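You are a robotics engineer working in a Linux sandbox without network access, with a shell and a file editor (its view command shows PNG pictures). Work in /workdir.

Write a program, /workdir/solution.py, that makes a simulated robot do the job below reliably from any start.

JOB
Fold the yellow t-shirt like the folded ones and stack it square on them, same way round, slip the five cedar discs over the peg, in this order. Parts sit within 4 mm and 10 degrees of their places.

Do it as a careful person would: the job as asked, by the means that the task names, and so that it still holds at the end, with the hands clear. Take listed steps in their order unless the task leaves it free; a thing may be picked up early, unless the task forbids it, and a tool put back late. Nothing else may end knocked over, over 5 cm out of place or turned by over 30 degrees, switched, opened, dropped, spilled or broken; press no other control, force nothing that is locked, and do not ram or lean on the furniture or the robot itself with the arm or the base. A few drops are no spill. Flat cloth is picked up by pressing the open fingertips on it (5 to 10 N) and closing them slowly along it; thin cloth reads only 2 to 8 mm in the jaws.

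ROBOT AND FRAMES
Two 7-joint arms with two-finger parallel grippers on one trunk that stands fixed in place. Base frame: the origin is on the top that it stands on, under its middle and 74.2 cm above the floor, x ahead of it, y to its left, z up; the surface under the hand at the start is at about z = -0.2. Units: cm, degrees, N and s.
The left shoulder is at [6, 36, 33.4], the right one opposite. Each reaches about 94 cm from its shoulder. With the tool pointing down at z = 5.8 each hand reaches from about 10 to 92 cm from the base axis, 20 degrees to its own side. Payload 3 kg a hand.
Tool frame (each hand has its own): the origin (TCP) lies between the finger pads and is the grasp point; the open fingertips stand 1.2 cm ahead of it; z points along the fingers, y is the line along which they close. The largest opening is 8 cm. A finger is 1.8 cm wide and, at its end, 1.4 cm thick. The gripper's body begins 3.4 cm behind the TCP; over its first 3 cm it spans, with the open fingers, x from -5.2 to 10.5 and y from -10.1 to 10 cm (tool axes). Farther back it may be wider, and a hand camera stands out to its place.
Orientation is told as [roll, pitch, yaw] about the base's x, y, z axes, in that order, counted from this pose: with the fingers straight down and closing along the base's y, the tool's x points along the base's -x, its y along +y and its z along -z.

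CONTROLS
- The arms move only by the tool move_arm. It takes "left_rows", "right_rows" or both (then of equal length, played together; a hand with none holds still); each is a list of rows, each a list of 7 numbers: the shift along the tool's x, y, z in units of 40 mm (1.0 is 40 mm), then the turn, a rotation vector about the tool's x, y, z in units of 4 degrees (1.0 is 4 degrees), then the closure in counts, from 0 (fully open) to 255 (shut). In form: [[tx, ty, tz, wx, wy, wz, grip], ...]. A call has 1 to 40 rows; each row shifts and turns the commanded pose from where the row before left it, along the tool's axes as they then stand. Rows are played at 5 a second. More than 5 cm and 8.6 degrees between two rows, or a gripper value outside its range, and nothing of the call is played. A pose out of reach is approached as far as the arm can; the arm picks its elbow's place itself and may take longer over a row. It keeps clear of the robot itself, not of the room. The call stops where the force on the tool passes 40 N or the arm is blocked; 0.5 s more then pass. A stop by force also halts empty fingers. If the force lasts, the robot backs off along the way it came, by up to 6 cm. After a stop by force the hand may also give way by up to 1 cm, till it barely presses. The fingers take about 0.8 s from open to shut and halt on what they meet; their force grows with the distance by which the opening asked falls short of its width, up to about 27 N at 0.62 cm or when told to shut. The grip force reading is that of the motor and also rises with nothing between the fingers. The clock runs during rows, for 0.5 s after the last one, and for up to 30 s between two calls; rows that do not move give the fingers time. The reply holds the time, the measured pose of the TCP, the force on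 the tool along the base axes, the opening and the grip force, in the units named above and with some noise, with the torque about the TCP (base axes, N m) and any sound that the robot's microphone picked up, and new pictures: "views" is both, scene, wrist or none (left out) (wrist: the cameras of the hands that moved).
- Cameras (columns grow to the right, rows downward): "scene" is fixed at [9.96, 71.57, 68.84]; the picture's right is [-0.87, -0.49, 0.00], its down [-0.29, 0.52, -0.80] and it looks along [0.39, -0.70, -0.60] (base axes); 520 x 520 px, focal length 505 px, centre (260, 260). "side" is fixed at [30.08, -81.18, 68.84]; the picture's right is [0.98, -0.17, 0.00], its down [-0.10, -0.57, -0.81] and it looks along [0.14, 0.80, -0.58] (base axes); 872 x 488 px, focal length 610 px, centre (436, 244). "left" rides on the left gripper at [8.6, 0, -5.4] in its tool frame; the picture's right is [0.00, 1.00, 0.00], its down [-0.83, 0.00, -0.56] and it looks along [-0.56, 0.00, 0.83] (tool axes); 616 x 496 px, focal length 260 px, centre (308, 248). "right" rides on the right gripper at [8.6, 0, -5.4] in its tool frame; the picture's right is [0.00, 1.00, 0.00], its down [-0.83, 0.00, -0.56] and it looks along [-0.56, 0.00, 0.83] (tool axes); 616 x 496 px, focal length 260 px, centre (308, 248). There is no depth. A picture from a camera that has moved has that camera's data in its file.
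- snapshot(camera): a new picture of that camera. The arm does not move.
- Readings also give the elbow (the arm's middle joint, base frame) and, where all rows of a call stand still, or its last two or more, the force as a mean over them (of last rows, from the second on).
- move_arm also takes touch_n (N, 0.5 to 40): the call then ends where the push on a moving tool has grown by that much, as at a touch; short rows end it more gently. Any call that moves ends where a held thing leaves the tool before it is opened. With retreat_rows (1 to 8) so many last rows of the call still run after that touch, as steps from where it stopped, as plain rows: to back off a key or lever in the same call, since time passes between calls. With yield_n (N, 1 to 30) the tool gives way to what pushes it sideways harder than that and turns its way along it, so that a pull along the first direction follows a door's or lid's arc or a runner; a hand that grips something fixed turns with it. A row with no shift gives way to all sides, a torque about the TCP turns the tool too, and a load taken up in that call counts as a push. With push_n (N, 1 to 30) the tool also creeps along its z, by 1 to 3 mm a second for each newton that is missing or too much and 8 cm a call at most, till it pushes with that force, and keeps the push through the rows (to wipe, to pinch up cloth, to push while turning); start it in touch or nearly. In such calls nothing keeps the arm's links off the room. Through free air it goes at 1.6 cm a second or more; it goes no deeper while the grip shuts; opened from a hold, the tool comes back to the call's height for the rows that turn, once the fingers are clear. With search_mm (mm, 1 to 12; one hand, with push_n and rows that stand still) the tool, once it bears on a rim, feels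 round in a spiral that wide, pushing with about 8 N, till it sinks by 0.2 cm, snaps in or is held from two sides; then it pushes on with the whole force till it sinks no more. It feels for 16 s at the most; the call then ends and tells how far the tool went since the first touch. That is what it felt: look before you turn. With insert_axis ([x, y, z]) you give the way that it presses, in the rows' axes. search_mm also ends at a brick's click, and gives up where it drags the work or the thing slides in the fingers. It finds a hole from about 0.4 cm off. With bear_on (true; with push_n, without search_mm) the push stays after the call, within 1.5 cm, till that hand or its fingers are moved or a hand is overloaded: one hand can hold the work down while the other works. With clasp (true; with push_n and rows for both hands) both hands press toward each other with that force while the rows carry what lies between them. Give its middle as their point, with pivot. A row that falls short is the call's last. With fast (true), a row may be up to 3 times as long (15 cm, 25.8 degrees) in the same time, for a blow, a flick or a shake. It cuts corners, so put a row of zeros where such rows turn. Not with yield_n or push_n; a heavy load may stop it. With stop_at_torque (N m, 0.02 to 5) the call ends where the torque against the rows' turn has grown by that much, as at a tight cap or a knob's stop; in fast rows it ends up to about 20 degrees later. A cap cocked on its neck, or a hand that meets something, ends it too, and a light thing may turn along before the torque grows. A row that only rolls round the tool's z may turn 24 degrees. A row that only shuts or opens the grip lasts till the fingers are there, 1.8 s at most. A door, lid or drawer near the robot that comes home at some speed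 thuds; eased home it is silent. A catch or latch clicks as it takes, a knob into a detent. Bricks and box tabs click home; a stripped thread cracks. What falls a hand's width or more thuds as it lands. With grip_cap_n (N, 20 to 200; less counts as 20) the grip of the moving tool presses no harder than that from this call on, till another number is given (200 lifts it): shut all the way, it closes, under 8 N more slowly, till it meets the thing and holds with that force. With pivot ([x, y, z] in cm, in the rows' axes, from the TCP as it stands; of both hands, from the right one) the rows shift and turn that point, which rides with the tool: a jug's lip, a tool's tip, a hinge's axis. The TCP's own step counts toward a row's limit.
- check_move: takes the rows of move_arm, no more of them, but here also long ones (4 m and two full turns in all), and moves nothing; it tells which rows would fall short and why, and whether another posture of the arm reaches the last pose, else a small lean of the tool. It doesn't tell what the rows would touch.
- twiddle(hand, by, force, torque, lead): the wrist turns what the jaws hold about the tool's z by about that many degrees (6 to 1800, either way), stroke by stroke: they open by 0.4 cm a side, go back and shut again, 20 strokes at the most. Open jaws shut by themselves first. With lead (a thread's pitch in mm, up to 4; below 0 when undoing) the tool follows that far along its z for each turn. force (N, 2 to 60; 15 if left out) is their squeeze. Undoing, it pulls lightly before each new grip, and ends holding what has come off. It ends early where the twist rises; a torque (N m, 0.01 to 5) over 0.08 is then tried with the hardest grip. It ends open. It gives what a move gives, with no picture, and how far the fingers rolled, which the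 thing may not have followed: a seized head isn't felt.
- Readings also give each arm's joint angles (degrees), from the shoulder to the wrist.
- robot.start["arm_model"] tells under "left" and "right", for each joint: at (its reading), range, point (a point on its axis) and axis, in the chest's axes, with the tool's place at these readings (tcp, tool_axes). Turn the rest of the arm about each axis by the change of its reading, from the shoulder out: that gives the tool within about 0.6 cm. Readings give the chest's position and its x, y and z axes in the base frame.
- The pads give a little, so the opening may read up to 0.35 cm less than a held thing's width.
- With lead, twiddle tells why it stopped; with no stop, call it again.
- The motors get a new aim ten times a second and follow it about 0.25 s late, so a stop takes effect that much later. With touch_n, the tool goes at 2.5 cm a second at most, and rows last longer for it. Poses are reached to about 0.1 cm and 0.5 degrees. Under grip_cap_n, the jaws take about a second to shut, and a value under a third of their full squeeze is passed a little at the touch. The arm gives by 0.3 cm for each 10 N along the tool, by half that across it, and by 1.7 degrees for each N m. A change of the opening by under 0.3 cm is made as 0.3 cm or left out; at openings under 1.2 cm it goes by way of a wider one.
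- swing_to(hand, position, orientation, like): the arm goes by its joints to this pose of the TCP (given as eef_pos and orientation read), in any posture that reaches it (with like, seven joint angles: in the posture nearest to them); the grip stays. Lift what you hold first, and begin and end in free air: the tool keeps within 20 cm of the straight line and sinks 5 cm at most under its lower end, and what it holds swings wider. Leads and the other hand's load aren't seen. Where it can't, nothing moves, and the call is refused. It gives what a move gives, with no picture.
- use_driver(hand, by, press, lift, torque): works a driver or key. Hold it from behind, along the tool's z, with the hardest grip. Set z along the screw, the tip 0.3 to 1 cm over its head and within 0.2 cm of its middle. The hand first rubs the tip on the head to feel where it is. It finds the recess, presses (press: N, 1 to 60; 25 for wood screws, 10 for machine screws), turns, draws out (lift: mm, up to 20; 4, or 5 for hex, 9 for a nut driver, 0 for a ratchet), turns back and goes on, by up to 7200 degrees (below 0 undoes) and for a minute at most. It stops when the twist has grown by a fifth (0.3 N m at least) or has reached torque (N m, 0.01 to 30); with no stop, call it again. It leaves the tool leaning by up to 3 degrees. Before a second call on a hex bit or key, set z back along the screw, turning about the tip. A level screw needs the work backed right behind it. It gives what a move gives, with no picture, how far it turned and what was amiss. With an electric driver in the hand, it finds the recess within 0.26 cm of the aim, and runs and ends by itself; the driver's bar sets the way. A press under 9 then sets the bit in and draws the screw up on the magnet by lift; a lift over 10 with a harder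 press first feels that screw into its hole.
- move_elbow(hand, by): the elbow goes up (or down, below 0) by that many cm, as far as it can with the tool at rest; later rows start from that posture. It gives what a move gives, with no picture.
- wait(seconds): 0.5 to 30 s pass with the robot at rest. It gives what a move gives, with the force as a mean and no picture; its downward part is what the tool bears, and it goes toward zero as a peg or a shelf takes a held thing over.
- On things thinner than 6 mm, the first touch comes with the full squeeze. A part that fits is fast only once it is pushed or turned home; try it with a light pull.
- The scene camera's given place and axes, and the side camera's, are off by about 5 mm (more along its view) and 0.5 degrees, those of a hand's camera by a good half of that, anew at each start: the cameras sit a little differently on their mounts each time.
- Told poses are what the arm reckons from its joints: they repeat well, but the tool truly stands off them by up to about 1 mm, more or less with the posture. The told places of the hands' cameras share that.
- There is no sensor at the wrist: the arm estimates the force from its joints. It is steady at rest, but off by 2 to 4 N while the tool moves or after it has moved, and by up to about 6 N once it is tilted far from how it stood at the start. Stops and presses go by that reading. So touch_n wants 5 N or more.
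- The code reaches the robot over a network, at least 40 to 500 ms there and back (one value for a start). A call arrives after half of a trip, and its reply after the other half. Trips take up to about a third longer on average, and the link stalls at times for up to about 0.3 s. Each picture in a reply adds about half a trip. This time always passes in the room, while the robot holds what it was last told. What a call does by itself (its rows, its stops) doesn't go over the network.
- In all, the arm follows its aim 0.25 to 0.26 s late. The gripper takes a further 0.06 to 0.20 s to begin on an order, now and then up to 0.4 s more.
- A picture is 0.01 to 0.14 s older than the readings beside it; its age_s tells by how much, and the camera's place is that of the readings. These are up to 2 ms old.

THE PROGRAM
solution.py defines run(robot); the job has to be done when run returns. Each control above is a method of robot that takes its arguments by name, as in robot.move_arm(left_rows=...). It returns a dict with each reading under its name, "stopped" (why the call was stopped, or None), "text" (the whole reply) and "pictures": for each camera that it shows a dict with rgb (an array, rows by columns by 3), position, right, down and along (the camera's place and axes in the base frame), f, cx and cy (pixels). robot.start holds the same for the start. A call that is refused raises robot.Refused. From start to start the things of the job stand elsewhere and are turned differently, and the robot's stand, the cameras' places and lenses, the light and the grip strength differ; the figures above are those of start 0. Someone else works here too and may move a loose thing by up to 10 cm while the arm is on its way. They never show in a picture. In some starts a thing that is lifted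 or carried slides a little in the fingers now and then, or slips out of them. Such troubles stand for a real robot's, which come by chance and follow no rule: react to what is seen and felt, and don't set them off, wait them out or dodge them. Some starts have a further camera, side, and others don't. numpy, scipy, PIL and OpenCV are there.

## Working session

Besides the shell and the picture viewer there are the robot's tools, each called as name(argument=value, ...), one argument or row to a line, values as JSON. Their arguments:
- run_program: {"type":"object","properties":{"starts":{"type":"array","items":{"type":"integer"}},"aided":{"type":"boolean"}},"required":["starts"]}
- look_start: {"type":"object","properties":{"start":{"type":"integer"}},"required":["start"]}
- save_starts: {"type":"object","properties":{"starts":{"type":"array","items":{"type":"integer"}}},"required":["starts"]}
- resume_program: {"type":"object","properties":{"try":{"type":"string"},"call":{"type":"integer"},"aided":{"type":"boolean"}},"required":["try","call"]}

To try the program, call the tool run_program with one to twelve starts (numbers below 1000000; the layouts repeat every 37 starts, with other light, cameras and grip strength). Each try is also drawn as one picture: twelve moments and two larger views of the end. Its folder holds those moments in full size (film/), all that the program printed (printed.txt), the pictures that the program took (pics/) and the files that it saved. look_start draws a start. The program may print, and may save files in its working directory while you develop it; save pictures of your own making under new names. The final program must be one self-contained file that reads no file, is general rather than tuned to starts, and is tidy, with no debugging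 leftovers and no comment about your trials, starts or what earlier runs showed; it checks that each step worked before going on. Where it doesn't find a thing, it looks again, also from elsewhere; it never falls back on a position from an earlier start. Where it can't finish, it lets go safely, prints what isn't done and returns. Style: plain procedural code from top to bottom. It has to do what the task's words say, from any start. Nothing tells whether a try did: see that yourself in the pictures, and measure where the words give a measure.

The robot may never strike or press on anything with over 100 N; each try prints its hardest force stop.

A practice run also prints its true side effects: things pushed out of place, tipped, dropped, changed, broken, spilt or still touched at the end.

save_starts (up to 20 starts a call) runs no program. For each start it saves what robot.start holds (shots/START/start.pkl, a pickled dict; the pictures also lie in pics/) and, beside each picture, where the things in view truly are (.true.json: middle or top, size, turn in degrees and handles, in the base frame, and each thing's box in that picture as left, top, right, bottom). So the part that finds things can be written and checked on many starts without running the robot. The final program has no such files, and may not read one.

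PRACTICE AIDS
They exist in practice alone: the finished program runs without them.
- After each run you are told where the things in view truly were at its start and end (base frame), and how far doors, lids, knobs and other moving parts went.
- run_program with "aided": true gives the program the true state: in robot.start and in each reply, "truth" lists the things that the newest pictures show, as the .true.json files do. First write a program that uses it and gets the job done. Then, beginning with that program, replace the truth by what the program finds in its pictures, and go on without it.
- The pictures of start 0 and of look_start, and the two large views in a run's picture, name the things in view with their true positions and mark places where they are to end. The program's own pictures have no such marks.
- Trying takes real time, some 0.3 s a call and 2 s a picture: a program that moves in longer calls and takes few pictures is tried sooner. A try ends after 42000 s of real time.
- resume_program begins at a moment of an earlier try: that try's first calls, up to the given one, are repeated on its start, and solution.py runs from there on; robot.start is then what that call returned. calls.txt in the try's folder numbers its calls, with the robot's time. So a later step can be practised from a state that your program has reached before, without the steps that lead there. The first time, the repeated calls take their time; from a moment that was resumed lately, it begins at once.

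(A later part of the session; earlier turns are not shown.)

```bash
cd /workdir && cat dev/mk.sh dev/tail.py dev/r10.py dev/res.py dev/r9.py dev/ed.py; cat /tmp/t2.py; ls dev runs 2>/dev/null | head -120
```

```text
#!/bin/sh
# usage: mk.sh [extra files]   (dev build);  mk.sh final
cd /workdir
if [ "$1" = final ]; then cat src/*.py > solution.py; else cat src/*.py dev/tail.py "$@" > solution.py; fi
python3 -c "import ast;ast.parse(open('solution.py').read())" && wc -l solution.py


# ================================================================ DEV ONLY
import os, time, pickle, builtins, traceback
START = int(os.getcwd().split("start")[-1].split("_")[0]) if "_start" in os.getcwd() else -1
DEV = {"n": 0, "t0": time.time(), "truth": {}, "im": None}


def log(*a):
    with open("log.txt", "a") as f:
        builtins.print("[%5.1f %4d]" % (world["reply"].get("time", 0), time.time() - DEV["t0"]), *a, file=f)


def r1(v):
    return np.round(np.asarray(v, float), 1).tolist()


def after(name):
    def deco(hook):
        inner = globals().get(name)
        def outer(*a, **k):
            out = inner(*a, **k)
            try:
                hook(out, *a, **k)
            except Exception:
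                log("HOOK", traceback.format_exc())
            return out
        globals()[name] = outer
    return deco


def PXL(q):
    return np.round((np.asarray(q)[..., :2] - MAP_CORNER)[..., ::-1] * PX).astype("int32")


def flush(text=None):
    if DEV["im"] is not None:
        if text:
            DEV["text"].append(text)
        c = PXL(world["work"][0] + (0, 8))
        im = cv2.getRectSubPix(DEV["im"], (470, 320), tuple(map(float, c)))[::-1, ::-1].copy()
        for i, t in enumerate(DEV["text"]):
            cv2.putText(im, t, (3, 315 - 14 * i), 0, .45, (255, 0, 0), 1)
        cv2.imwrite("o%02d.png" % DEV["n"], im)


def picture(hand):
    r = world["robot"].snapshot(camera=hand)
    DEV["things"] = r.get("truth", [])
    for t in DEV["things"]:
        DEV["truth"][t["name"]] = t
    return r["pictures"][hand]


_swing = swing_straight


def swing_straight(hand, q, *a):
    robot = world["robot"]
    class Spy:
        Refused = robot.Refused
        def __getattr__(self, n):
            return getattr(robot, n)
        def swing_to(self, **k):
            try:
                r = robot.swing_to(**k)
                d = np.array(r[hand + "_joint angles"]) - k["like"]
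                extra = remarks(r)
                if abs(d).max() > 6 or r["stopped"] or "leant" in r["text"]:
                    log("   swung", hand[0], d.round().astype(int).tolist(), r["stopped"] or "", extra if r["stopped"] or "leant" in r["text"] else "")
                return r
            except robot.Refused as e:
                log("   REFUSED", r1(k["position"]), r1(k["orientation"]), str(e)[:170])
                raise
    world["robot"] = Spy()
    try:
        return _swing(hand, q, *a)
    finally:
        world["robot"] = robot


@after("play")
def _(out, rows, **k):
    r = world["reply"]
    extra = remarks(r)
    if extra:
        log("   remark:", extra, [reading(h, "finger_gap") for h in HANDS], [np.round(reading(h, "joint angles")).astype(int).tolist() for h in HANDS if " hand out" in r["text"] or r["stopped"] and "touch_n" not in k])


@after("go")
def _(out, *stops, **k):
    if not out and "touch_n" not in k:
        log("   GO FAILED", {h: (r1(q), r1(pose(h)), r1(leeway(h, q)), r1(reading(h, "elbow"))) for h, q in stops[-1].items()})
    if k.get("touch_n") == 5:
        log("   stretched to %.1f of %.1f" % (length(pose("left")[:2] - pose("right")[:2]), length(stops[-1]["left"][:2] - stops[-1]["right"][:2])), [reading(h, "ft_force") for h in HANDS])


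@after("pinch")
def _(out, stop, *a, **k):
    log("   pinch", out, [(h, reading(h, "finger_gap"), reading(h, "finger_force"), r1(pose(h)[2] - world["table_z"]), reading(h, "ft_force")[2]) for h in stop])


after("grip")(lambda out, hands, gaps, **k: len(gaps) > 4 and gaps[-1] == 0 and "push_n" in k and log("   closed", [reading(h, "finger_gap") for h in hands]))


@after("survey")
def _(out):
    log("survey", out, "z %.2f" % world["table_z"], r1(world["pile"]["frame"][0]), r1(heading(world["pile"]["frame"][1])), r1(world["pile"]["size"]), "work", r1(world["work"][0]), r1(heading(world["work"][1])), {k: DEV["truth"].get("folded green t-shirt", {}).get(k) for k in ("centre", "yaw")}, DEV["truth"].get("washing board", {}).get("foot_top_z"))
    pickle.dump({k: v for k, v in world.items() if k not in ("robot", "reply")}, open("world.pkl", "wb"))


@after("find_shirt")
def _(out, pic, *a):
    if out:
        DEV["n"] += 1
        im = np.clip(out["rgb"][..., ::-1], 0, 255).astype("uint8").copy()
        im[abs(world["free"]) < .11] = (0, 255, 0)
        cv2.polylines(im, [PXL(out["outline"])], True, (0, 0, 0), 1)
        t = DEV["truth"].get("yellow t-shirt")
        if t:
            for p, c in zip(t["own_corners"] + [t["neck"]], [(0, 0, 255)] * 2 + [(0, 160, 0)] * 2 + [(0, 0, 0)]):
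                cv2.circle(im, tuple(map(int, PXL(p))), 3, c, -1)
        DEV.update(im=im, text=[], shirt=out)
        pickle.dump((pic, t), open("o%02d.pkl" % DEV["n"], "wb"))
        log("look o%02d area %d" % (DEV["n"], area(out["mask"])), "whole" if out["whole"] else "CUT", t and (t["lies_open"], r1(t["top_z"] - world["table_z"])))
        flush()


@after("fit_shirt")
def _(out, shirt):
    if out[1] is not None:
        cv2.polylines(DEV["im"], [PXL(on_table(out[1], resample(SHIRT, .5)))], True, (255, 0, 0), 1)
        flush("e %.2f face %d" % (out[0], face_of(out[1], shirt)))
        log("   fit %.2f face %d" % (out[0], face_of(out[1], shirt)))


KINDS = ['Llim', 'Lreach', 'Lpole', 'Lself', 'Lhand', 'Rlim', 'Rreach', 'Rpole', 'Rself', 'Rhand', 'arms', 'Ltip', 'Rtip']


def why(m):
    f = faults_of(m, m['style'])[:-16].reshape(13, -1); r = np.where(f < .85, 3 - 2 * f, (4.75 - f) / 3)
    return ' '.join('%s%.1f@%d' % (k, x.min(), x.argmin()) for k, x in zip(KINDS, r) if x.min() < 1.3)


_take_hold = take_hold


def take_hold(m, *a):
    st, L = m["start"], m["lay"]
    for sg, c in ((1, (255, 0, 255)), (-1, (255, 128, 0))):
        cv2.circle(DEV["im"], tuple(map(int, PXL(st[:2] + sg * st[3] / 2 * unit(st[2])))), 6, c, 2)
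    cv2.polylines(DEV["im"], [PXL(out_of(lay_frame(L), [(L[3] / 2, abs(L[4])), (L[3] / 2, 0), (-L[3] / 2, 0)]))], False, (255, 255, 255), 1)
    h = m.get("hold")
    text = "%s cost %.0f (%d>%d) run %.0f" % ("%s%+d%s" % (h[0], h[1], "LR"[h[2] < 0]) if h else "fold", m["cost"], st[2], L[2], L[4])
    flush(text)
    log(" MOVE", text, why(m), m["style"].round().astype(int).tolist())
    pickle.dump(m, open("m%02d.pkl" % DEV["n"], "wb"))
    return _take_hold(m, *a)


@after("strip_frame")
def _(out, s, turn):
    b, size = box_of(s["outline"], turn)
    lo, hi = sides_of(into(b, s["outline"]), (-17, -9, -1, 7, 15))
    log("   STRIP", out is not None, r1(size), "widths", r1(hi - lo), "dot", s["dot"] is not None and r1(into(b if out is None else out, s["dot"])))


for _n in ("give_up_hold", "trail_out", "fold_second_side", "stack_on_pile"):
    after(_n)(lambda out, *a, _n=_n: log("  ", _n, out))
after("locate_peg")(lambda out: log("locate_peg", out, np.round(world["peg"], 2).tolist(), {k: DEV["truth"].get("washing board", {}).get(k) for k in ("centre", "yaw", "foot_top_z")}))
after("find_peg")(lambda out, *a: log("   find_peg", out if out is None else np.round(out, 2).tolist()))


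@after("find_discs")
def _(out, pic, *a):
    T = [t["centre"][:2] for t in DEV.get("things", []) if t["name"] == "cedar disc"]
    log("   discs", r1(out), "err", T and r1([length(np.array(T) - d).min() for d in out]))


after("plan_grasp")(lambda out, *a: log("plan_grasp", out and (out[0], r1(out[1]), r1(leeway(*out))), DEV.pop("short", ""), DEV.pop("why", "")))
after("touch_down")(lambda out, h, by: log("   touch", out, "z %.2f" % (pose(h)[2] - world["table_z"]), np.round(pose(h)[:2], 2).tolist(), reading(h, "ft_force"), reading(h, "finger_gap")))
after("swing")(lambda out, h, q, *a: out or log("   SWING FAILED", h, r1(q), r1(leeway(h, q)), world["reply"]["stopped"]))
after("shortfall")(lambda out, h, way: "fall short" in out and DEV.update(short=DEV.get("short", 0) + 1, why=out[:200]))
after("lower_to_disc")(lambda out, h, *a: log("   lower %.2f" % out, a[1], r1(pose(h)), DEV.pop("short", ""), DEV.pop("why", "")))
for _n in ("fetch_disc", "grip_centred", "slip_over_peg", "thread_discs"):
    after(_n)(lambda out, *a, _n=_n: log("  ", _n, out, [reading(h, "finger_gap") for h in HANDS]))


@after("fault_on_pile")
def _(out):
    s, pile = DEV["shirt"], world["pile"]["frame"]
    f, size = box_of(s["outline"], heading(pile[1]))
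    t = DEV["truth"].get("yellow t-shirt")
    o = into(f, s["outline"])
    log("FINAL widths", r1([np.ptp(o[abs(o[:, 0] - v) < 1.2, 1]) for v in (9, 4, -1, -4, -7)]))
    log("FINAL fault %.1f" % out, "at", r1(into(pile, f[0])), r1(wrap(heading(f[1]) - heading(pile[1]))), "size", r1(size), "fill %.2f" % (area(s["mask"]) / size.prod()), t and r1(t["top_z"] - world["table_z"] - 4.9), t and r1(into(pile, np.array(t["own_corners"] + [t["neck"]])[:, :2])))
    DEV["f"] = DEV.get("f", 0) + 1
    pic = pickle.load(open("o%02d.pkl" % DEV["n"], "rb"))[0]
    g = out_of(pile, np.stack(np.meshgrid(np.arange(17, -17, -.1), np.arange(15, -15, -.1), indexing="ij"), -1))
    im = np.clip(seen_at(pic, np.dstack([g, np.full(g.shape[:2], world["table_z"] + 6)]))[0], 0, 255).astype("uint8")[..., ::-1].copy()
    cv2.rectangle(im, (150 - 94, 170 - 114), (150 + 94, 170 + 114), (255, 0, 0), 1)
    tiles = [im]
    for cam in ("scene", "side"):
        if cam in world["robot"].start["pictures"]:
            p = picture(cam)
            d = np.r_[pile[0], 5] - p["position"]; z = d @ p["along"]
            w = int(p["f"] * 36 / z)
            tiles.append(cv2.resize(cv2.getRectSubPix(np.ascontiguousarray(p["rgb"][..., ::-1]), (w, w), (float(p["cx"] + p["f"] * (d @ p["right"]) / z), float(p["cy"] + p["f"] * (d @ p["down"]) / z))), (340, 340), interpolation=cv2.INTER_CUBIC))
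    cv2.imwrite("final%d.png" % DEV["f"], np.hstack(tiles))


def remarks(r):
    return [l.replace("out of reach, approached as far as the arm can", "short").split("; the commanded")[0][:150] for l in r["text"].split("\n") if not l.startswith(("left_", "right_", "chest", "time")) and "so far" not in l[:40] and "changed by as much as was asked" not in l and "joints allow a turn" not in l]


after("survey")(lambda out: world.update(moves_left=21))


# ---- resume harness
def load_world(robot, run_dir):
    world.update(pickle.load(open("/workdir/runs/%s/world.pkl" % run_dir, "rb")))
    world.update(robot=robot, reply=robot.start, gap=dict.fromkeys(HANDS, 8))


def snap(*cams):
    for c in cams:
        try:
            picture(c)
        except Exception as e:
            log("no", c)
    t = DEV["truth"].get("yellow t-shirt")
    if t:
        c = np.array(t["own_corners"])
        log("   hem apart %.1f sleeves apart %.1f" % (length(c[0] - c[1]), length(c[2] - c[3])), "z", r1(c[:, 2]), "gaps", [(reading(h, "finger_gap"), reading(h, "finger_force")) for h in HANDS])


def final_look():
    pile = world["pile"]["frame"]
    look_from({"left": eye_pose("left", out_of(pile, (0, 0)), 36, heading(pile[1]), 6), "right": rest_pose("right")})
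    s = find_shirt(picture("left"), 6)
    f, size = box_of(s["outline"], heading(pile[1]))
    t = DEV["truth"].get("yellow t-shirt")
    log("FINAL", r1(into(pile, f[0])), r1(wrap(heading(f[1]) - heading(pile[1]))), r1(size), "fill %.2f" % (area(s["mask"]) / size.prod()), t and {k: t[k] for k in ("size", "top_z") if k in t}, t and r1(into(pile, np.array(t["own_corners"] + [t["neck"]])[:, :2])))


def run(robot):
    load_world(robot, "025_start407")
    pile = world["pile"]["frame"]
    h = heading(pile[1])
    def side():
        picture("right")
        t = DEV["truth"]["yellow t-shirt"]
        log("TOP", t["top_z"] - world["table_z"], t["centre"], r1(into(pile, np.array(t["corners"])[:, :2])), t["lies_open"])
    look_from({"right": eye_pose("right", out_of(pile, (3, -30)), 15, h + 90, 62)})
    side()
    log({k: v for k, v in DEV["truth"]["folded green t-shirt"].items()})
    for spot in [(9, 0), (9, 3), (3, 0), (-3, 0)]:
        q = place("left", out_of(pile, spot), world["table_z"] + 13, h)
        go({"left": q}, gap=7)
        go({"left": raised(q, -8)}, speed=2.4, touch_n=9)
        log("pressed", r1(pose("left")[2] - world["table_z"] - TIP), reading("left", "ft_force"))
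        go({"left": q}, speed=8)
        world["reply"] = robot.wait(seconds=1)
        side()
    fault_on_pile()
import glob
def rep(old,new,n=1):
    hits=[f for f in glob.glob('/workdir/src/*.py')+['/workdir/dev/tail.py'] if old in open(f).read()]
    assert hits,('NOT FOUND',old[:80])
    tot=sum(open(f).read().count(old) for f in hits); assert n is None or tot==n,('COUNT',tot,old[:80])
    for f in hits:
        s=open(f).read(); open(f,'w').write(s.replace(old,new))
def fn(name,new):
    "replace a whole top-level function"
    for f in glob.glob('/workdir/src/*.py'):
        s=open(f).read(); i=s.find('\ndef %s('%name)
        if i>=0:
            j=s.find('\n\n\n',i+1); j=len(s)-1 if j<0 else j
            open(f,'w').write(s[:i+1]+new.strip('\n')+s[j:] if new else s[:i-2]+s[j:]); return
    raise Exception('no fn '+name)
exec(open('/workdir/dev/tchain.py').read().split("if __name__=='__main__':\n  for s in map(int,sys.argv[1:]):\n    T=synth(s); t=time.time()\n")[0])
for s in sys.argv[1:]:
    world.update(pickle.load(open('/workdir/runs/025_start%s/world.pkl'%s,'rb'))); t=time.time()
    print('==',s,world['pile']['frame'][0].round())
    for hold in [('crease',1,1),('crease',-1,-1),('crease',-1,1)]:
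        m=plan_lay(hold,None); out=[]
        for mm in later_moves(hold,None,lay_frame(m['lay'])):
            mm=with_style(mm); out.append('%d %s'%(mm['cost'],why(mm)))
        print(hold,round(m['cost']),m['lay'].round(),why(m),out,mm['style'].round().astype(int).tolist(),'%.0f'%(time.time()-t))
dev:
arm.py
blk.py
cal.py
cal2.py
e1.py
e2.py
e3.py
e4.py
e5.py
e6.py
ed.py
fk.py
geo.py
lay.pkl
lg.py
lib0.py
lib1.py
lock
mk.sh
mont.py
ov.py
ov2.py
pl.py
r1.py
r10.py
r2.py
r3.py
r4.py
r5.py
r6.py
r7.py
r8.py
r9.py
res.py
seg0.py
t.py
tail.py
tblob.py
tchain.py
tcol.py
tcross.py
tfit.py
tflare.py
tik.py
tile.py
tland.py
toffers.py
tpile.py
tplan.py
treplay.py
variants.txt
zoom.py

runs:
003_start8
004_start8
005_start12
005_start19
005_start7
005_start8
006_start0
006_start18
006_start25
006_start33
006_start7
007_start136
007_start25
007_start62
007_start99
008_start14
008_start6
008_start9
009_start173
009_start210
009_start247
009_start25
009_start62
009_start99
010_start370
010_start377
010_start379
010_start383
010_start384
010_start394
010_start395
010_start403
011_start379
012_start395
013_start395
014_start0
014_start384
015_start0
015_start18
016_start0
016_start26
016_start32
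016_start370
017_start0
017_start18
018_start11
018_start13
018_start26
018_start32
018_start370
018_start384
019_start11
019_start20
019_start26
019_start370
019_start49
019_start69
020_start11
020_start26
020_start32
021_start11
021_start26
021_start32
022_start407
022_start413
```

```bash
cd /workdir && sed -n 372,403p src/1_base.py; cat dev/tchain.py dev/treplay.py dev/blk.py dev/lg.py; ls runs | tail -20; cat /tmp/t4.py
```

```text
    return any(swing_straight(hand, way[i], joints[i]) for i in (0, 2, 4, 8)) and go({hand: q}, speed=15)


def bring(stop, swung=(0, 0)):
    """Lift the hands off the work and swing them to these poses, in the order that keeps the arms farthest apart."""
    if not all(is_at(hand, clear_of_work(hand)) for hand in stop):
        go({hand: clear_of_work(hand) for hand in stop})
    swung, order = dict(zip(HANDS, swung)), list(stop)
    joints = {hand: posture_at(hand, q, swung[hand]) for hand, q in stop.items()}
    if len(stop) == 2:
        left, right = (balls_of(hand, np.linspace(reading(hand, "joint angles"), joints[hand], 16)) for hand in HANDS)
        left_first, right_first = (min(gap_between(left[1:], right[i]).min(), gap_between(right[1:], left[-1 - i]).min()) for i in (0, -1))
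        order = HANDS if left_first > right_first else HANDS[::-1]
    barred = [hand for hand in order if not (is_at(hand, stop[hand]) or swing_straight(hand, stop[hand], joints[hand]))]
    return all([swing(hand, stop[hand], swung[hand]) for hand in barred])


def touch_down(hand, q):
    """Lower a hand slowly toward a pose until it touches. True if it touched."""
    go({hand: q}, speed=1.0, touch_n=6)
    return bool(world["reply"]["stopped"])


def grip(hands, gaps, **options):
    world["gap"].update(dict.fromkeys(hands, gaps[-1]))
    return play(dict.fromkeys(hands, [[0, 0, 0, 0, 0, 0, counts(gap)] for gap in gaps]), **options)


def let_go(hands, gap):
    """Open the fingers and draw them back."""
    grip(hands, [gap])
    return go({hand: backed(pose(hand), 7) for hand in hands})
# ideal chain simulation
exec(open('/workdir/dev/tplan.py').read().split("if __name__")[0])
KINDS=['Llim','Lreach','Lpole','Lself','Lhand','Rlim','Rreach','Rpole','Rself','Rhand','arms','Ltip','Rtip']
def why(m):
    f=faults_of(m,m['style'])[:-16].reshape(13,-1); r=np.where(f<.85,3-2*f,(4.75-f)/3)
    return ' '.join('%s%.1f@%d'%(k,x.min(),x.argmin()) for k,x in zip(KINDS,r) if x.min()<1.0)
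def laid(move,hold):
    fr=lay_frame(move['lay']); held=held_points(hold)
    F=frame_at(held.mean(0),heading(held[0]-held[1])); sg=np.sign(into(F,np.array([0,19.]))[1])
    face=sg*np.sign(move['lay'][4]); h=held*(face,1)
    turn=heading(fr[1])-heading(h[0]-h[1]); origin=out_of(frame_at(out_of(fr,(0,-1)),turn),-h.mean(0))
    n=-np.sign(move['lay'][4])*unit(heading(h[0]-h[1])+90)
    lie=np.r_[origin,turn,heading(n),(h.mean(0)-(0,21))@n+(1.5 if hold[0]!='crease' else 0)]
    c=into(frame_at(lie[:2],lie[2]),CELLS); mask=(np.maximum(in_shirt(c),in_shirt(mirrored(lie,c)))>0)&(past_crease(lie,c)<0)
    return dict(mask=mask,depth=depth_in(mask),outline=outline_of(mask),dot=None),lie,int(face)
if __name__=='__main__':
  for s in map(int,sys.argv[1:]):
    T=synth(s); t=time.time()
    q=place('right',world['work'][0],1.5,20); world['reply']={'right_eef_pos':q[:3],'right_orientation':[0,0,20],'right_joint angles':postures('right',upright('right',q),q[None])[0]}
    _,hi,lo=[x['right'] for x in plan_trail('right')]; sp=np.array([lo[:2]+44*unit(lo[3]),lo[:2]]); print('trail',hi.round(),lo.round())
    m0=best_move([(0,('sleeves',1,1),sp)])
    print('== %d'%s,T[0].round(),round(heading(T[1])),'sleeves %d'%m0['cost'],m0['lay'][[0,1,2,4]].round().astype(int),why(m0),'%.0fs %d plans'%(time.time()-t,len(world['lay_costs'])))
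    for order in (1,-1):
        m,hold,out=m0,('sleeves',1,order),[]
        for k in range(7):
            shirt,lie,face=laid(m,hold); face_of=lambda *a:face
            m=best_move(holds_on(shirt,lie))
            if m is None: out.append('NONE'); break
            hold=m['hold']; out.append('%s%+d%s %d (%d>%d%s) %s'%(hold[0][:4],hold[1],'LR'[hold[2]<0],m['cost'],m['start'][2],m['lay'][2],'oi'[int(m['lay'][4]<0)],why(m)))
            if hold[0]=='crease':
                for mm in later_moves(hold,None,lay_frame(m['lay'])):
                    mm=with_style(mm); out.append('%d %s'%(mm['cost'],why(mm)))
                break
        print('   ','| '.join(out),'%.0fs'%(time.time()-t),flush=True)
# plan again on saved looks: treplay.py run start n n ...
exec(open('/workdir/dev/tchain.py').read().split("\nif __name__")[0])
for a in sys.argv[2:]:
    s,ns=a.split(':'); d='/workdir/runs/%s_start%s'%(sys.argv[1],s); world.update(pickle.load(open(d+'/world.pkl','rb'))); world['missed']=0
    for n in ns.split(','):
        t=time.time(); shirt=find_shirt(pickle.load(open(d+'/o%02d.pkl'%int(n),'rb'))[0]); e,lie=fit_shirt(shirt)
        offers=holds_on(shirt,lie) if e<.75 else holds_by_tips(shirt); m=best_move(offers)
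        print(s,n,'e%.2f'%e,lie is not None and face_of(lie,shirt),len(offers),m and '%s c%d (%d>%d) r%d %s'%(m['hold'],m['cost'],m['start'][2],m['lay'][2],m['lay'][4],why(m)),'%.0fs'%(time.time()-t),flush=True)
# blocked rows / refusals with the model's clearances
import sys,re,glob,numpy as np
exec(''.join(open(f).read() for f in sorted(glob.glob('/workdir/src/*.py'))))
for d in sorted(glob.glob('/workdir/runs/%s_start*'%sys.argv[1])):
    prev='';seen=set()
    for l in open(d+'/log.txt'):
        t=l[1:7]; l=l.split('] ',1)[-1].strip()
        m=re.search(r"(\w+) hand short: row (\d+) \(row \d+: (.*?); short by ([\d.]+) cm and ([\d.]+)",l)
        if m and '[[' in l:
            J=np.array(eval(l[l.rindex('[['):]),float); B={h:balls_of(h,j) for h,j in zip(HANDS,J)}; b=B[m[1]]; x,y,z,r=b.T
            key=tuple((b[-1,:3]/4).round())
            if key in seen: continue
            seen.add(key)
            pole=np.hypot(x+POLE_LEAN*z,y)-r-np.interp(z,(6,14),(5,3))
            o=B[HANDS[m[1]=='left']]; G=length(b[:,None,:3]-o[:,:3])-b[:,3:]-o[:,3]; i,j=np.unravel_index(G.argmin(),G.shape)
            print(d[-3:],t,prev[:14].ljust(14),m[1][0],'row',m[2],m[3][-12:],'gap',re.search(r'\] (\[[\d., ]+\]) \[\[',l)[1],'tcp',b[-1,:3].round().astype(int),'pole %.1f@%d z%.0f'%(pole.min(),pole.argmin(),z[pole.argmin()]),'self %.1f'%gap_between(b[:8],b[13:]),'arms %.1f@%d,%d'%(G.min(),i,j),J[HANDS.index(m[1])].astype(int))
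        if not l.startswith(('GO F','remark','swung')): prev=l
# compact log: lg.py run starts...
import sys,re,glob
run=sys.argv[1]
for s in sys.argv[2:] or [d.split('start')[1] for d in sorted(glob.glob('/workdir/runs/%s_start*'%run))]:
    out=[];last=None
    for l in open(glob.glob('/workdir/runs/%s_start%s*/log.txt'%(run,s))[0]):
        l=l.split('] ',1)[-1].strip()
        if re.match(r'find_peg|closed|touch|stretched|pinch True|survey True|trail_out|give_up|discs|lower|plan_grasp|locate_peg True|fetch_disc True|grip_centred True|stack_on_pile True|fold_second_side [-\d]|GO FAILED|slip_over_peg True|FINAL widths|swung|thread_discs True',l): continue
        if l.startswith('look'): l='\n'+l.split()[1]+(' CUT' if 'CUT' in l else '')
        elif l.startswith('fit'): l='e'+l[4:].replace(' face ','/')
        elif l.startswith('MOVE'): l=re.sub(r' \[[-\d, ]*\]$','',l[5:]).replace('cost ','c').replace('run ','r').strip()
        elif l.startswith('remark'):
            m=re.search(r"(\w+) hand short: row (\d+) \(row \d+: (.*?);",l)
            l='{%s:%s}'%(m[1][0],m[3].replace('the arm would meet ','')[:22]) if m else '{'+l[10:60]+'}'
        elif l.startswith('REFUSED'): l='REF'
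        elif l.startswith('SWING'): l='SWINGFAIL'
        elif l.startswith('pinch'): l='MISS'+str([(h[0],g,z) for h,g,_,z,*_ in eval(l[12:])]).replace(' ','').replace("'",'')
        else: l=l.split(" [[")[0][:110]
        if l!=last: out.append(l)
        last=l
    print('==',s,re.sub(r'\no\d+ (?=\n)','',' '.join(out)))
032_start407
033_start407
034_start407
035_start407
036_start407
037_start407
038_start407
039_start407
040_start407
040_start409
040_start413
040_start416
040_start420
040_start421
040_start424
040_start428
040_start431
040_start435
040_start436
040_start439
import sys,pickle,glob,numpy as np,cv2
exec(''.join(open(f).read() for f in sorted(glob.glob('/workdir/src/*.py'))))
d='runs/040_start413'; world.update(pickle.load(open(d+'/world.pkl','rb')))
for n in (9,21):
    pic,t=pickle.load(open(d+'/o%02d.pkl'%n,'rb'))
    shirt,pile=find_shirt(pic,6.3),world['pile']
    outline = into(pile["frame"], shirt["outline"])
    sides = np.array(sides_of(outline[:, ::-1], np.linspace(-7, 9, 9)))
    green = (-redness(shirt["rgb"]) > pile["level"]) & (shirt["rgb"][..., 1] > np.maximum(40, shirt["rgb"][..., 2]))
    print(sides.round(1),pile['level'],area(green & ~shirt["mask"] & (depth_in(pile["mask"]) > -5))/22,into(pile["frame"], shirt["dot"]))
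```

```bash
cd /workdir && python3 dev/lg.py 040 421 428 431 436 | cut -c1-260; cat dev/tplan.py | head -30
```

```text
== 421 
o03 sleeves+1L c0 (104>104) r-33 
o04 e0.30/0 diagonal+1L c0 (138>145) r-32 {r:the arm is stretched} 
o05 e0.24/0 edge+1L c0 (100>108) r41 
o06 e0.25/-1 edge-1L c5 (113>130) r-38 arms1.3@16 
o07 e0.28/1 crease+1L c53 (136>156) r34 Llim0.5@14 Lhand0.9@14 Ltip0.9@14 Rtip0.9@14 
o08 fold c1 (154>154) r-14 
o09 STRIP True [17.7, 44.5] widths [15.9, 15.9, 15.8, 16.5, 16.1] dot [2.0, 9.7] fold c16 (65>125) r21 REF {l:the robot's body} 
o10 FINAL fault 2.7 at [-1.1, 1.3] -4.0 size [23.1, 19.3] fill 0.86 3.8 
o11 CUT REF {r:the other arm} SWINGFAIL 
o12 REF {r:the other arm} SWINGFAIL REF 
o13 CUT REF {r:the other arm} SWINGFAIL 
o14 REF {r:the other arm} SWINGFAIL 
o15 CUT REF {r:the other arm} SWINGFAIL 
o16 REF {r:the other arm} SWINGFAIL 
o17 CUT REF {r:the other arm} SWINGFAIL 
o18 REF {r:the other arm} SWINGFAIL 
o19 CUT REF {r:the other arm} SWINGFAIL 
o20 REF {r:the other arm} SWINGFAIL 
o21 CUT REF {r:the other arm} SWINGFAIL 
o22 REF {r:the other arm} SWINGFAIL 
o23 CUT REF {r:the other arm} SWINGFAIL 
o24 REF {r:the other arm} SWINGFAIL 
o25 CUT REF {r:the other arm} SWINGFAIL 
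o26 REF {r:the other arm} SWINGFAIL 
o27 CUT REF {r:the other arm} SWINGFAIL 
o28 REF {r:the other arm} SWINGFAIL REF 
o29 CUT REF {r:the other arm} SWINGFAIL 
o30 REF {r:the other arm} SWINGFAIL 
o31 CUT REF {r:the other arm} SWINGFAIL 
o32 REF {r:the other arm} SWINGFAIL REF 
o33 CUT REF {r:the other arm} SWINGFAIL 
o34 REF {r:the other arm} SWINGFAIL 
o35 CUT REF {r:the other arm} SWINGFAIL 
o36 REF {r:the other arm} SWINGFAIL 
o37 CUT REF {r:the other arm} SWINGFAIL 
o38 REF {r:the other arm} SWINGFAIL 
o39 CUT REF {r:the other arm} SWINGFAIL 
o40 REF {r:the other arm} SWINGFAIL
== 428 
o03 sleeves+1L c1 (119>109) r-33 
o04 e0.26/0 diagonal-1R c0 (66>120) r-33 
o05 e0.25/-1 edge+1R c1 (169>97) r-41 
o06 e0.45/1 crease-1R c28 (96>75) r30 Rlim1.0@10 
o07 fold c1 (75>75) r-14 
o08 STRIP False [17.3, 45.1] widths [17.0, 16.6, 16.1, 15.6, 15.1] dot [0.8, 11.0] stack_on_pile False 
o09 e0.94/1 sleeves+1L c5 (78>105) r-33 Ltip0.9@14 
o10 e0.31/1 crease-1R c54 (101>75) r30 Rlim0.6@10 
o11 fold_second_side None 
o12 e0.31/1 edge+1R c6 (69>106) r-41 
o13 e0.39/1 crease-1R c47 (112>75) r31 Rlim0.6@10 MISS[(l,5.82,1.5),(r,5.77,1.5)] 
o14 e0.32/1 crease-1R c53 (110>74) r31 Llim1.3@16 Rlim0.7@10 
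o15 fold_second_side None 
o16 e0.36/-1 edge+1R c1 (69>107) r-41 
o17 e0.42/1 crease-1R c21 (114>75) r31 Rlim1.3@10 MISS[(l,5.8,1.5),(r,5.77,1.6)] 
o18 e0.38/1 crease-1R c60 (112>91) r36 Ltip0.9@14 MISS[(l,5.77,1.5),(r,5.82,1.5)] 
o19 e0.42/1 crease-1R c23 (111>74) r30 Rlim0.9@10 MISS[(l,5.81,1.5),(r,5.75,1.6)] 
o20 e0.46/1 crease-1R c19 (109>75) r30 Rlim1.2@10 
o21 fold_second_side None 
o22 e0.40/1 edge+1R c0 (73>108) r-41 
o23 e0.42/1 crease-1R c31 (115>74) r30 Rlim1.3@10 MISS[(l,5.75,1.5),(r,5.77,1.6)] 
o24 e0.39/1 crease-1R c18 (113>75) r30 Rlim1.2@10 MISS[(l,5.78,1.5),(r,5.83,1.5)] 
o25 e0.41/1 crease-1R c19 (111>75) r30 Rlim1.1@10 MISS[(l,5.81,1.5),(r,5.81,1.6)] 
o26 e0.40/1 crease-1R c21 (111>74) r30 Rlim1.1@10 
o27 fold_second_side None 
o28 e0.44/1 crease+1R c28 (78>81) r-30 Rlim0.9@14 Rreach1.2@1 
o29 fold_second_side None
== 431 
o03 sleeves+1L c1 (97>96) r-32 {l:the robot's body} 
o04 e0.55/1 diagonal+1R c5 (42>94) r-33 
o05 e0.27/0 edge-1R c15 (138>83) r35 
o06 e0.22/-1 edge-1R c16 (88>81) r36 
o07 e0.30/1 crease-1R c72 (84>74) r29 
o08 fold c2 (74>74) r-14 
o09 STRIP False [24.3, 45.0] widths [15.9, 15.9, 15.6, 23.5, 19.0] dot [3.7, 10.1] stack_on_pile False 
o10 e0.50/0 sleeves+1L c6 (90>99) r-33 Ltip0.9@14 {l:the other arm} 
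o11 e0.28/0 diagonal+1R c20 (98>101) r-35 Lhand1.2@12 Ltip0.9@14 
o12 e0.21/1 edge-1R c19 (150>76) r34 
o13 e0.27/1 crease-1R c67 (75>74) r29 
o14 fold c4 (74>74) r-14 {stopped in row 7 (right hand): the force on the to} 
o15 STRIP True [17.8, 44.7] widths [16.7, 16.5, 15.8, 15.8, 16.1] dot [-0.9, 10.1] fold c14 (163>76) r21 arms0.5@4 REF {l:the other arm} SWINGFAIL stack_on_pile False REF 
o16 e0.94/1 sleeves+1L c6 (91>100) r-33 Ltip0.9@14 {l:the other arm} 
o17 e0.27/0 edge-1R c17 (75>76) r36 {stopped in row 1 (right hand): the force on the to} 
o18 e0.32/0 edge-1R c16 (77>76) r35 
o19 e0.24/1 crease+1R c61 (80>78) r-35 Llim0.7@8 Rreach0.6@16 
o20 fold c4 (77>77) r14 
o21 STRIP True [16.2, 45.2] widths [15.9, 15.3, 15.2, 15.2, 15.2] dot [-0.2, 10.1] fold c48 (168>76) r21 Lpole1.0@0 arms0.0@4 REF {l:the other arm} SWINGFAIL stack_on_pile False REF 
o22 e1.06/0 sleeves+1L c2 (96>93) r-33 {l:the robot's body} {l:the other arm} 
o23 e0.26/0 edge-1L c74 (98>135) r-31 Ltip0.9@14 REF {l:the robot's body} 
o24 CUT 
o25 e0.51/0 edge+1R c15 (150>84) r-39 Rlim1.1@16 Ltip0.9@14 REF {l:the robot's body} SWINGFAIL 
o26 CUT 
o27 e0.55/-1 edge+1R c10 (154>89) r-41 Ltip0.9@14 REF {l:the robot's body} SWINGFAIL 
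o28 CUT 
o29 e0.51/0 edge+1R c13 (149>83) r-40 Ltip0.9@14 REF {l:the robot's body} SWINGFAIL 
o30 CUT 
o31 e0.55/-1 edge+1R c9 (154>86) r-41 Ltip0.9@14 REF {l:the robot's body} SWINGFAIL 
o32 CUT 
o33 e0.51/0 edge+1R c12 (149>82) r-40 Ltip0.9@14 REF {l:the robot's body} SWINGFAIL
== 436 
o03 sleeves+1L c6 (116>130) r-32 Rtip1.1@14 {l:the robot's body} REF 
o04 e0.25/0 sleeves+1L c5 (112>130) r-33 {the left forearm leant on something, up to 5 N'] [} {l:the robot's body} 
o05 e1.15/0 {r:the robot's body} MISS[(r,4.58,5.5)] 
o06 e1.12/0 sleeves+1L c107 (116>126) r-27 Lpole0.5@2 Rlim0.2@4 Rreach0.8@3 Rself0.3@1 arms1.0@16 Ltip1.2@2 Rtip0.9@14 {l:the robot's body} MISS[(l,3.33,6.5),(r,3.26,6.8)] 
o07 e1.17/0 sleeves+1L c107 (116>126) r-27 Lpole0.5@2 Rlim0.2@4 Rreach0.8@3 Rself0.3@1 arms1.0@16 Ltip1.2@2 Rtip0.9@14 {l:the robot's body} MISS[(l,3.3,6.4),(r,3.26,5.8)] 
o08 e1.08/0 
o09 e0.88/0 sleeves+1L c12 (166>128) r-33 Rtip0.9@14 {l:the robot's body} 
o10 e0.28/1 edge+1L c19 (76>118) r38 Ltip0.9@14 Rtip1.2@14 
o11 e0.25/1 crease+1L c34 (116>150) r31 Ltip0.3@2 MISS[(l,5.73,2.1),(r,5.76,1.6)] 
o12 e0.35/1 crease+1L c36 (117>118) r34 Lhand1.2@14 Ltip0.4@2 Rtip0.9@14 
o13 fold c1 (120>120) r-14 
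o14 STRIP True [17.1, 44.3] widths [16.6, 17.0, 16.7, 16.2, 16.6] dot [-0.3, 10.9] fold c1 (30>59) r21 
o15 FINAL fault 1.9 at [-0.5, 0.7] -3.5 size [22.5, 18.7] fill 0.89 4.3
# offline: synthetic world for each layout
import os; os.environ['OPENBLAS_NUM_THREADS']=os.environ['OMP_NUM_THREADS']='1'
import sys,glob,time,pickle
exec(''.join(open(f).read() for f in sorted(glob.glob('/workdir/src/*.py'))))
LAY=pickle.load(open('/workdir/dev/lay.pkl','rb'))
def synth(s):
    wb=LAY[s]['washing board']; T=frame_at(wb['centre'][:2],wb['yaw']-90); c=into(T,CELLS)
    box=lambda x0,x1,y0,y1:(c[...,0]>x0)&(c[...,0]<x1)&(c[...,1]>y0)&(c[...,1]<y1)
    things=box(-17.5,17.5,-12.5,11.5)|box(-27,-19.5,-23,11)|box(0,21,16,38); stack=box(-8,16.3,-10.6,9.6)
    bare=~things
    for x,y,radius,foot,top in POSTS: bare &= (CELLS[..., 0] > x + min(radius, 9)) | (abs(CELLS[..., 1] - y) > radius)
    on=np.minimum(21.5-c[...,0],c[...,1]+73)
    world.update(table_z=-.4,on_table=on,bare=depth_in(bare),free=np.minimum(on,depth_in(bare)),obstacles=dict(low=(depth_in(things),3.),pile=(depth_in(stack),5.)),work=frame_at(out_of(T,(1.5,-41.5)),wb['yaw']-90),pile=dict(frame=frame_at(out_of(T,(4.2,-.5)),wb['yaw']-89),size=np.array([22,18.5])),peg=np.r_[out_of(T,(-14.4,0)),9.2],lay_costs={},missed=0)
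    return T
if __name__=='__main__':
  for s in map(int,sys.argv[1:]):
    T=synth(s); t=time.time(); out=[]
    for order in (1,-1):
      for side in (1,-1):
        p=plan_lay(('crease',side,order),None)
        out.append('%s%+d %4d %s'%('LR'[order<0],side,min(p['cost'],9999),p['lay'][[0,1,2,4]].round().astype(int)))
    print(s,T[0].round(),round(heading(T[1])),' | '.join(out),'%.0fs'%(time.time()-t),flush=True)
```

```bash
cd /workdir && python3 dev/blk.py 040 | cut -c1-190 | grep -v stretched | head -50
```

```text
409 1479.3 REFUSED [17.6, r row 4 he other arm gap [8.0, 7.97] tcp [19 13 19] pole 1.9@14 z44 self 19.1 arms 0.8@17,7 [ 75  10   6 130 -32  52 -53]
416 687.2  REFUSED [32.0, l row 6 he other arm gap [8.0, 7.94] tcp [ 31 -37  18] pole 21.6@3 z33 self 31.8 arms 3.7@15,14 [ 34  71  70  73 -85  77  90]
416 1093.5 REFUSED [7.6,  r row 4 robot's body gap [5.58, 8.0] tcp [ 8 -6 18] pole -3.7@15 z39 self 16.7 arms 10.0@17,8 [ 82  -5   3 150   1  70   0]
420 462.4  pinch True [(' l row 29 robot's body gap [2.77, 2.81] tcp [32 19 11] pole 22.6@0 z5 self 3.7 arms 6.5@24,24 [-83  20  94 174 -33   6 -43]
420 774.0  REFUSED [7.8,  r row 4 he other arm gap [7.98, 7.98] tcp [11 16 18] pole -0.7@14 z46 self 20.6 arms 1.3@17,7 [ 81   9   3 133  -1  38 -41]
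420 828.7  REFUSED [3.3,  l row 3 robot's body gap [7.98, 7.98] tcp [ 6 13 18] pole -4.8@17 z37 self 11.9 arms 17.5@17,8 [ 98 -19   0 164 -14  69 -14]
420 862.9  REFUSED [7.8,  l row 4 robot's body gap [7.98, 7.98] tcp [ 9  7 18] pole -1.4@21 z22 self 17.9 arms 10.3@17,7 [ 83   0   2 146  -3  78  -3]
421 370.8  pinch True [(' l row 15 robot's body gap [2.75, 2.75] tcp [30 32 12] pole 22.6@0 z5 self 4.2 arms 5.0@24,24 [-121   35  110  174  -46   44  -17]
421 395.8  REFUSED [31.0, r row 5 he other arm gap [8.0, 8.0] tcp [31 14 39] pole 10.8@14 z57 self 20.6 arms 3.1@23,21 [  73   -8   -7  126  -22   44 -131]
421 402.5  REFUSED [29.2, r row 3 he other arm gap [8.0, 8.0] tcp [31 13 26] pole 14.2@14 z52 self 22.7 arms 4.1@21,21 [ 65   7  -2 123   0  50 -63]
421 446.8  REFUSED [31.1, r row 5 he other arm gap [8.0, 8.0] tcp [32 14 39] pole 11.3@14 z57 self 20.4 arms 2.7@23,21 [  72   -8   -7  127  -22   43 -132]
421 569.3  REFUSED [29.2, r row 1 he other arm gap [8.0, 8.0] tcp [31 14 27] pole 14.1@14 z53 self 22.8 arms 3.2@21,21 [ 67   6  -4 123   1  50 -64]
424 569.8  MOVE fold cost l row 4 he other arm gap [6.95, 6.95] tcp [ 53 -13   8] pole 21.5@3 z33 self 30.3 arms 5.5@24,24 [ -6  74  66  90 -58  63 -76]
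431 671.2  REFUSED [30.0, l row 6 he other arm gap [8.0, 8.0] tcp [ 30 -37  18] pole 21.6@3 z33 self 31.7 arms 3.1@15,14 [ 34  68  68  76 -83  75  91]
431 947.3  REFUSED [28.1, l row 5 he other arm gap [7.97, 8.0] tcp [ 30 -33  20] pole 21.0@10 z52 self 30.9 arms 2.0@15,14 [ 33  54  58  86 -70  68  97]
431 1102.4 REFUSED [8.2,  l row 5 robot's body gap [7.97, 8.0] tcp [10 -8 19] pole 2.8@23 z24 self 17.4 arms 6.9@21,4 [ 73  -3  12 148  -3  34  85]
431 1159.4 REFUSED [8.2,  l row 5 robot's body gap [7.97, 8.0] tcp [ 9 -8 18] pole 2.1@23 z24 self 17.0 arms 7.2@21,4 [132  -3 -46 148  -8  34  89]
436 200.0  fit 1.15 face  r row 4 robot's body gap [8.0, 3.3] tcp [ 8 -3  6] pole 1.3@24 z6 self 11.2 arms 21.7@17,3 [ 84   9   1 166  -5   5 -47]
```

```bash
cd /workdir && grep -h -B1 -A2 "force on the to" runs/040_start*/log.txt | cut -c1-330 | head -60; grep -n -A40 "slip_over_peg True" runs/040_start435/log.txt | tail -62 | cut -c1-250
```

```text
[472.8 2253]    fit 1.04 face 0
[481.7 2273]    remark: ['stopped in row 4 (right hand): the force on the tool passed its limit at 40 N (the readings are from after the stop)'] [7.97, 2.51] [[14, -24, 0, 142, 0, 62, -46], [45, 16, -5, 162, -57, 15, -10]]
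[481.7 2273]    closed [2.51]
[484.0 2289]    pinch True [('right', 0.39, 39.0, 1.4, 0.8)]
--
[542.9 2583]  MOVE edge-1L cost 5 (52>105) run -40 Llim1.3@2 [3, 20, 8, 12, -5, -3, 50, -6, 26, 7, 13, 16, -6, -1, 2, 1]
[563.5 2642]    remark: ['stopped in row 6 (right hand): the force on the tool passed its limit at 40 N (the readings are from after the stop)'] [0.76, 0.44] [[49, 79, 8, 43, 2, 41, -29], [-58, 22, 18, 157, 10, 3, -106]]
[563.5 2642]    closed [0.76, 0.44]
[569.6 2690]    pinch True [('left', 0.3, 31.1, 1.6, 3.6), ('right', 0.43, 10.5, 1.3, 2.2)]
--
[629.8 3007]  MOVE edge-1R cost 14 (86>89) run 37 Rtip0.9@14 [0, 11, 15, 12, 2, 0, 6, 4, 8, 16, 17, 15, 2, 0, 5, 1]
[649.6 3048]    remark: ['stopped in row 6 (right hand): the force on the tool passed its limit at 47 N (the readings are from after the stop)'] [0.86, 0.68] [[64, 42, 5, 114, 3, 14, -23], [-54, 16, 9, 162, 32, 16, -169]]
[649.6 3048]    closed [0.86, 0.68]
[651.8 3063]    pinch True [('left', 0.25, 35.9, 1.7, 3.0), ('right', 0.27, 36.4, 1.6, 4.2)]
--
[673.2 3142]  MOVE edge+1R cost 4 (101>90) run -41  [11, 9, 15, 12, 3, 0, -7, -2, 21, 17, 15, 20, -2, -3, -9, -8]
[693.9 3169]    remark: ['stopped in row 5 (right hand): the force on the tool passed its limit at 60 N (the readings are from after the stop)'] [1.69, 1.56] [[61, 34, 7, 132, -8, 5, -12], [-59, 18, 28, 164, 34, 11, -158]]
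[693.9 3169]    closed [1.69, 1.56]
[696.0 3181]    pinch True [('left', 0.25, 24.2, 1.6, 2.5), ('right', 0.19, 35.4, 1.6, 1.4)]
--
[908.3 3831]    discs [[12.0, -16.3], [13.0, -3.2], [12.5, -9.8], [13.5, 3.4]] err [0.5, 0.5, 0.5, 0.6]
[914.8 3836]    remark: ['stopped in row 13 (right hand): the force on the tool passed its limit at 48 N (the readings are from after the stop)'] [8.0, 5.57] []
[914.8 3836]    touch True z 2.15 [12.41, -9.67] [-2.6, -0.8, 1.2] 5.57
[915.9 3838]    lower 1.05 5.6 [12.4, -9.7, 1.9, 119.9, -6.0, 10.4]  
--
[449.1 2061]  MOVE sleeves+1L cost 2 (60>89) run -33  [9, 1, 15, 13, 0, -3, 7, 2, 12, 18, 15, 15, 0, 0, 3, -1]
[470.0 2101]    remark: ['stopped in row 6 (right hand): the force on the tool passed its limit at 47 N (the readings are from after the stop)'] [0.5, 0.59] [[50, 52, 8, 88, -8, 40, -53], [-68, 16, 15, 162, 49, 17, -166]]
[470.0 2101]    closed [0.5, 0.59]
[471.5 2117]    pinch True [('left', 0.37, 28.1, 1.7, 3.4), ('right', 0.28, 28.9, 1.6, 5.0)]
--
[628.2 2675]  MOVE fold cost 2 (73>73) run -14  [-5, 2, 21, 2, -9, -5, 3, -3, 13, 16, 11, 20, -3, -3, 1, -6]
[649.6 2751]    remark: ['stopped in row 10 (right hand): the force on the tool passed its limit at 50 N (the readings are from after the stop)'] [0.34, 0.31] [[63, 44, -3, 106, 8, 29, -52], [-59, 16, 16, 163, 45, 13, -163]]
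[649.6 2751]    closed [0.34, 0.31]
[649.6 2751]    pinch True [('left', 0.34, 38.9, 1.6, 2.5), ('right', 0.31, 39.0, 1.6, 0.6)]
--
[608.2 2549]  MOVE fold cost 4 (74>74) run -14  [0, 6, 15, 8, 0, -2, 0, 0, 25, 19, 15, 20, 4, -4, 0, 0]
[624.0 2586]    remark: ['stopped in row 7 (right hand): the force on the tool passed its limit at 51 N (the readings are from after the stop)'] [1.3, 1.52] [[58, 41, 4, 111, 5, 23, -49], [-77, 15, 26, 165, 37, 15, -162]]
[624.0 2586]    closed [1.3, 1.52]
[630.3 2629]    pinch True [('left', 0.34, 27.8, 1.6, 2.2), ('right', 0.56, 4.3, 1.6, 5.6)]
--
[763.0 2945]    pinch True [('left', 0.4, 27.6, 1.6, 7.4), ('right', 0.28, 28.2, 1.6, 4.5)]
[764.8 2962]    remark: ['stopped in row 1 (right hand): the force on the tool passed its limit at 50 N (the readings are from after the stop)'] [0.4, 0.28] [[36, 63, 31, 80, -34, 36, -17], [-58, 21, 10, 149, 26, 20, -150]]
[764.8 2962]    GO FAILED {'left': ([20.3, -25.6, 42.1, -89.2, 11.6, 24.2], [41.3, -30.1, 1.8, -93.6, 0.5, 12.4], 0.3, [28.8, 14.0, 41.4]), 'right': ([12.0, -58.9, 42.1, 76.4, -3.5, -14.6], [32.4, -64.1, 1.7, 75.9, -3.7, -14.1], 5.1, [17.3, -51.3, 60.0])}
[767.8 2983]    give_up_hold False
144-[714.3 2295]    discs [[13.0, -15.7], [25.4, 1.3]] err [0.7, 0.4]
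145-[719.7 2299]    discs [[39.2, -27.4]] err [0.9]
146-[725.2 2302]    touch False z 1.34 [39.26, -27.38] [2.6, -0.9, 1.6] 6.48
147-[725.2 2302]    lower 0.14 6.5 [39.3, -27.4, 1.0, 105.1, -0.1, 0.2]  
148-[731.1 2307]    grip_centred True [8.0, 3.46]
149-[737.5 2317]    touch True z 10.93 [26.11, 1.11] [1.7, -0.9, -0.8] 3.46
150-[739.8 2323]    closed [3.46]
151-[741.0 2326]    touch True z 10.88 [26.1, 1.08] [1.7, -0.9, -0.7] 3.46
152-[746.5 2343]    remark: ['the right tool went since the first touch: [-0.01, 0.02, -3.86]', 'stopped in row 8 (right hand): it sank and bears again, or is held from two sides'] [8.0, 3.46] [[-97, -39, -3, 151, -2, 69, 2], [74, 14, -10, 151, 10, 1
--
154:[748.9 2346]    slip_over_peg True [8.0, 5.57]
155-[754.0 2350]    find_peg [25.42, 1.58, 9.23]
156-[754.0 2351]    swung r [-10, 0, 10, 0, 0, 0, 0]  
157-[757.0 2352]    find_peg [25.3, 1.3, 9.23]
158-[762.9 2356]    find_peg [26.57, 1.61, 9.23]
159-[764.1 2357]    find_peg [26.67, 1.64, 9.23]
160-[764.1 2357] locate_peg True [25.98, 1.47, 9.23] {'centre': [40.2, -1.5, 4.4], 'yaw': 79.0, 'foot_top_z': [-0.4, 9.2]}
161-[769.3 2361]    find_peg [25.38, 1.58, 9.23]
162-[769.3 2361]    discs [[12.9, -15.7], [25.3, 1.5]] err [0.8, 0.5]
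163-[769.3 2361] plan_grasp ('right', [13.5, -15.8, 1.2, 72.0, 7.4, 22.8], 1.5)  
164-[772.7 2363]    discs [[13.5, -16.2], [24.2, -3.9]] err [0.6, 5.4]
165-[778.2 2367]    touch True z 2.25 [13.53, -15.98] [1.8, -1.7, 1.4] 5.57
166-[779.1 2367]    lower 1.16 5.6 [13.5, -16.0, 2.0, 72.0, 7.4, 22.8]  
167-[789.4 2379]    touch True z 1.55 [39.02, -27.01] [3.7, -1.4, -0.5] 3.51
168-[792.7 2382]    fetch_disc True [8.0, 5.6]
169-[797.6 2385]    discs [[39.4, -27.3]] err [0.8]
170-[803.4 2389]    touch False z 1.40 [39.43, -27.35] [1.1, 0.0, 1.0] 6.5
171-[803.4 2389]    lower 0.20 6.5 [39.4, -27.4, 1.0, 105.2, -0.1, -0.0]  
172-[809.7 2393]    grip_centred True [8.0, 3.55]
173-[815.8 2401]    touch True z 10.98 [25.98, 1.46] [1.9, 0.0, -0.4] 3.55
174-[818.0 2409]    closed [3.55]
175-[819.6 2414]    touch True z 10.60 [25.93, 1.52] [2.0, 1.8, -1.2] 3.53
176-[837.2 2557]    remark: ['the right tool went since the first touch: [0.1, -0.02, -0.08]'] [8.0, 3.51] []
177-[837.2 2557]    closed [3.51]
178-[838.5 2561]    touch True z 10.01 [26.06, 1.37] [2.1, 3.7, -0.2] 3.51
179-[839.9 2566]    touch True z 9.99 [26.02, 1.26] [1.4, 2.0, 0.0] 3.51
180-[841.2 2570]    touch True z 9.99 [26.02, 1.25] [1.1, 1.7, 0.0] 3.51
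181-[849.8 2587]    touch True z 1.74 [38.98, -26.96] [2.3, 0.3, 0.6] 3.5
182-[854.0 2593]    swung r [-10, 0, 10, 0, 0, 0, 0]  
183-[859.3 2595]    find_peg [25.39, 1.09, 9.23]
184-[860.6 2596]    find_peg [25.37, 1.07, 9.23]
185-[866.5 2600]    find_peg [26.63, 1.43, 9.23]
186-[867.7 2601]    find_peg [26.71, 1.43, 9.23]
187-[867.7 2601] locate_peg True [26.04, 1.25, 9.23] {'centre': [40.2, -1.7, 4.4], 'yaw': 79.0, 'foot_top_z': [-0.4, 9.2]}
188-[867.7 2601]    slip_over_peg False [8.0, 8.0]
189-[867.7 2604]    swung r [7, 0, -7, 0, 0, 0, 0]  
190-[872.2 2604]    discs [[38.2, -26.9]] err [0.6]
191-[874.2 2606]    find_peg [25.39, 1.32, 9.23]
192-[874.2 2607]    swung r [-12, 0, 12, 0, 0, 0, 0]  
193-[877.0 2608]    find_peg [25.35, 1.08, 9.23]
194-[882.9 2613]    find_peg [26.62, 1.41, 9.23]
--
208:[924.5 2672]    slip_over_peg True [8.0, 5.62]
209-[925.4 2674]    swung r [8, 0, -8, 0, 0, 0, 0]  
210-[929.6 2676]    find_peg [25.47, 1.15, 9.23]
211-[932.6 2678]    find_peg [25.26, 0.97, 9.23]
212-[938.5 2682]    find_peg [26.67, 1.3, 9.23]
213-[939.7 2683]    find_peg [26.69, 1.23, 9.23]
214-[939.7 2683] locate_peg True [25.97, 1.1, 9.23] {'centre': [40.2, -1.7, 4.4], 'yaw': 79.0, 'foot_top_z': [-0.4, 9.2]}
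215-[944.9 2687]    find_peg [25.46, 1.17, 9.23]
216-[944.9 2687]    discs [[25.3, 1.4]] err [0.6]
217-[944.9 2687]    thread_discs True [8.0, 8.0]
```

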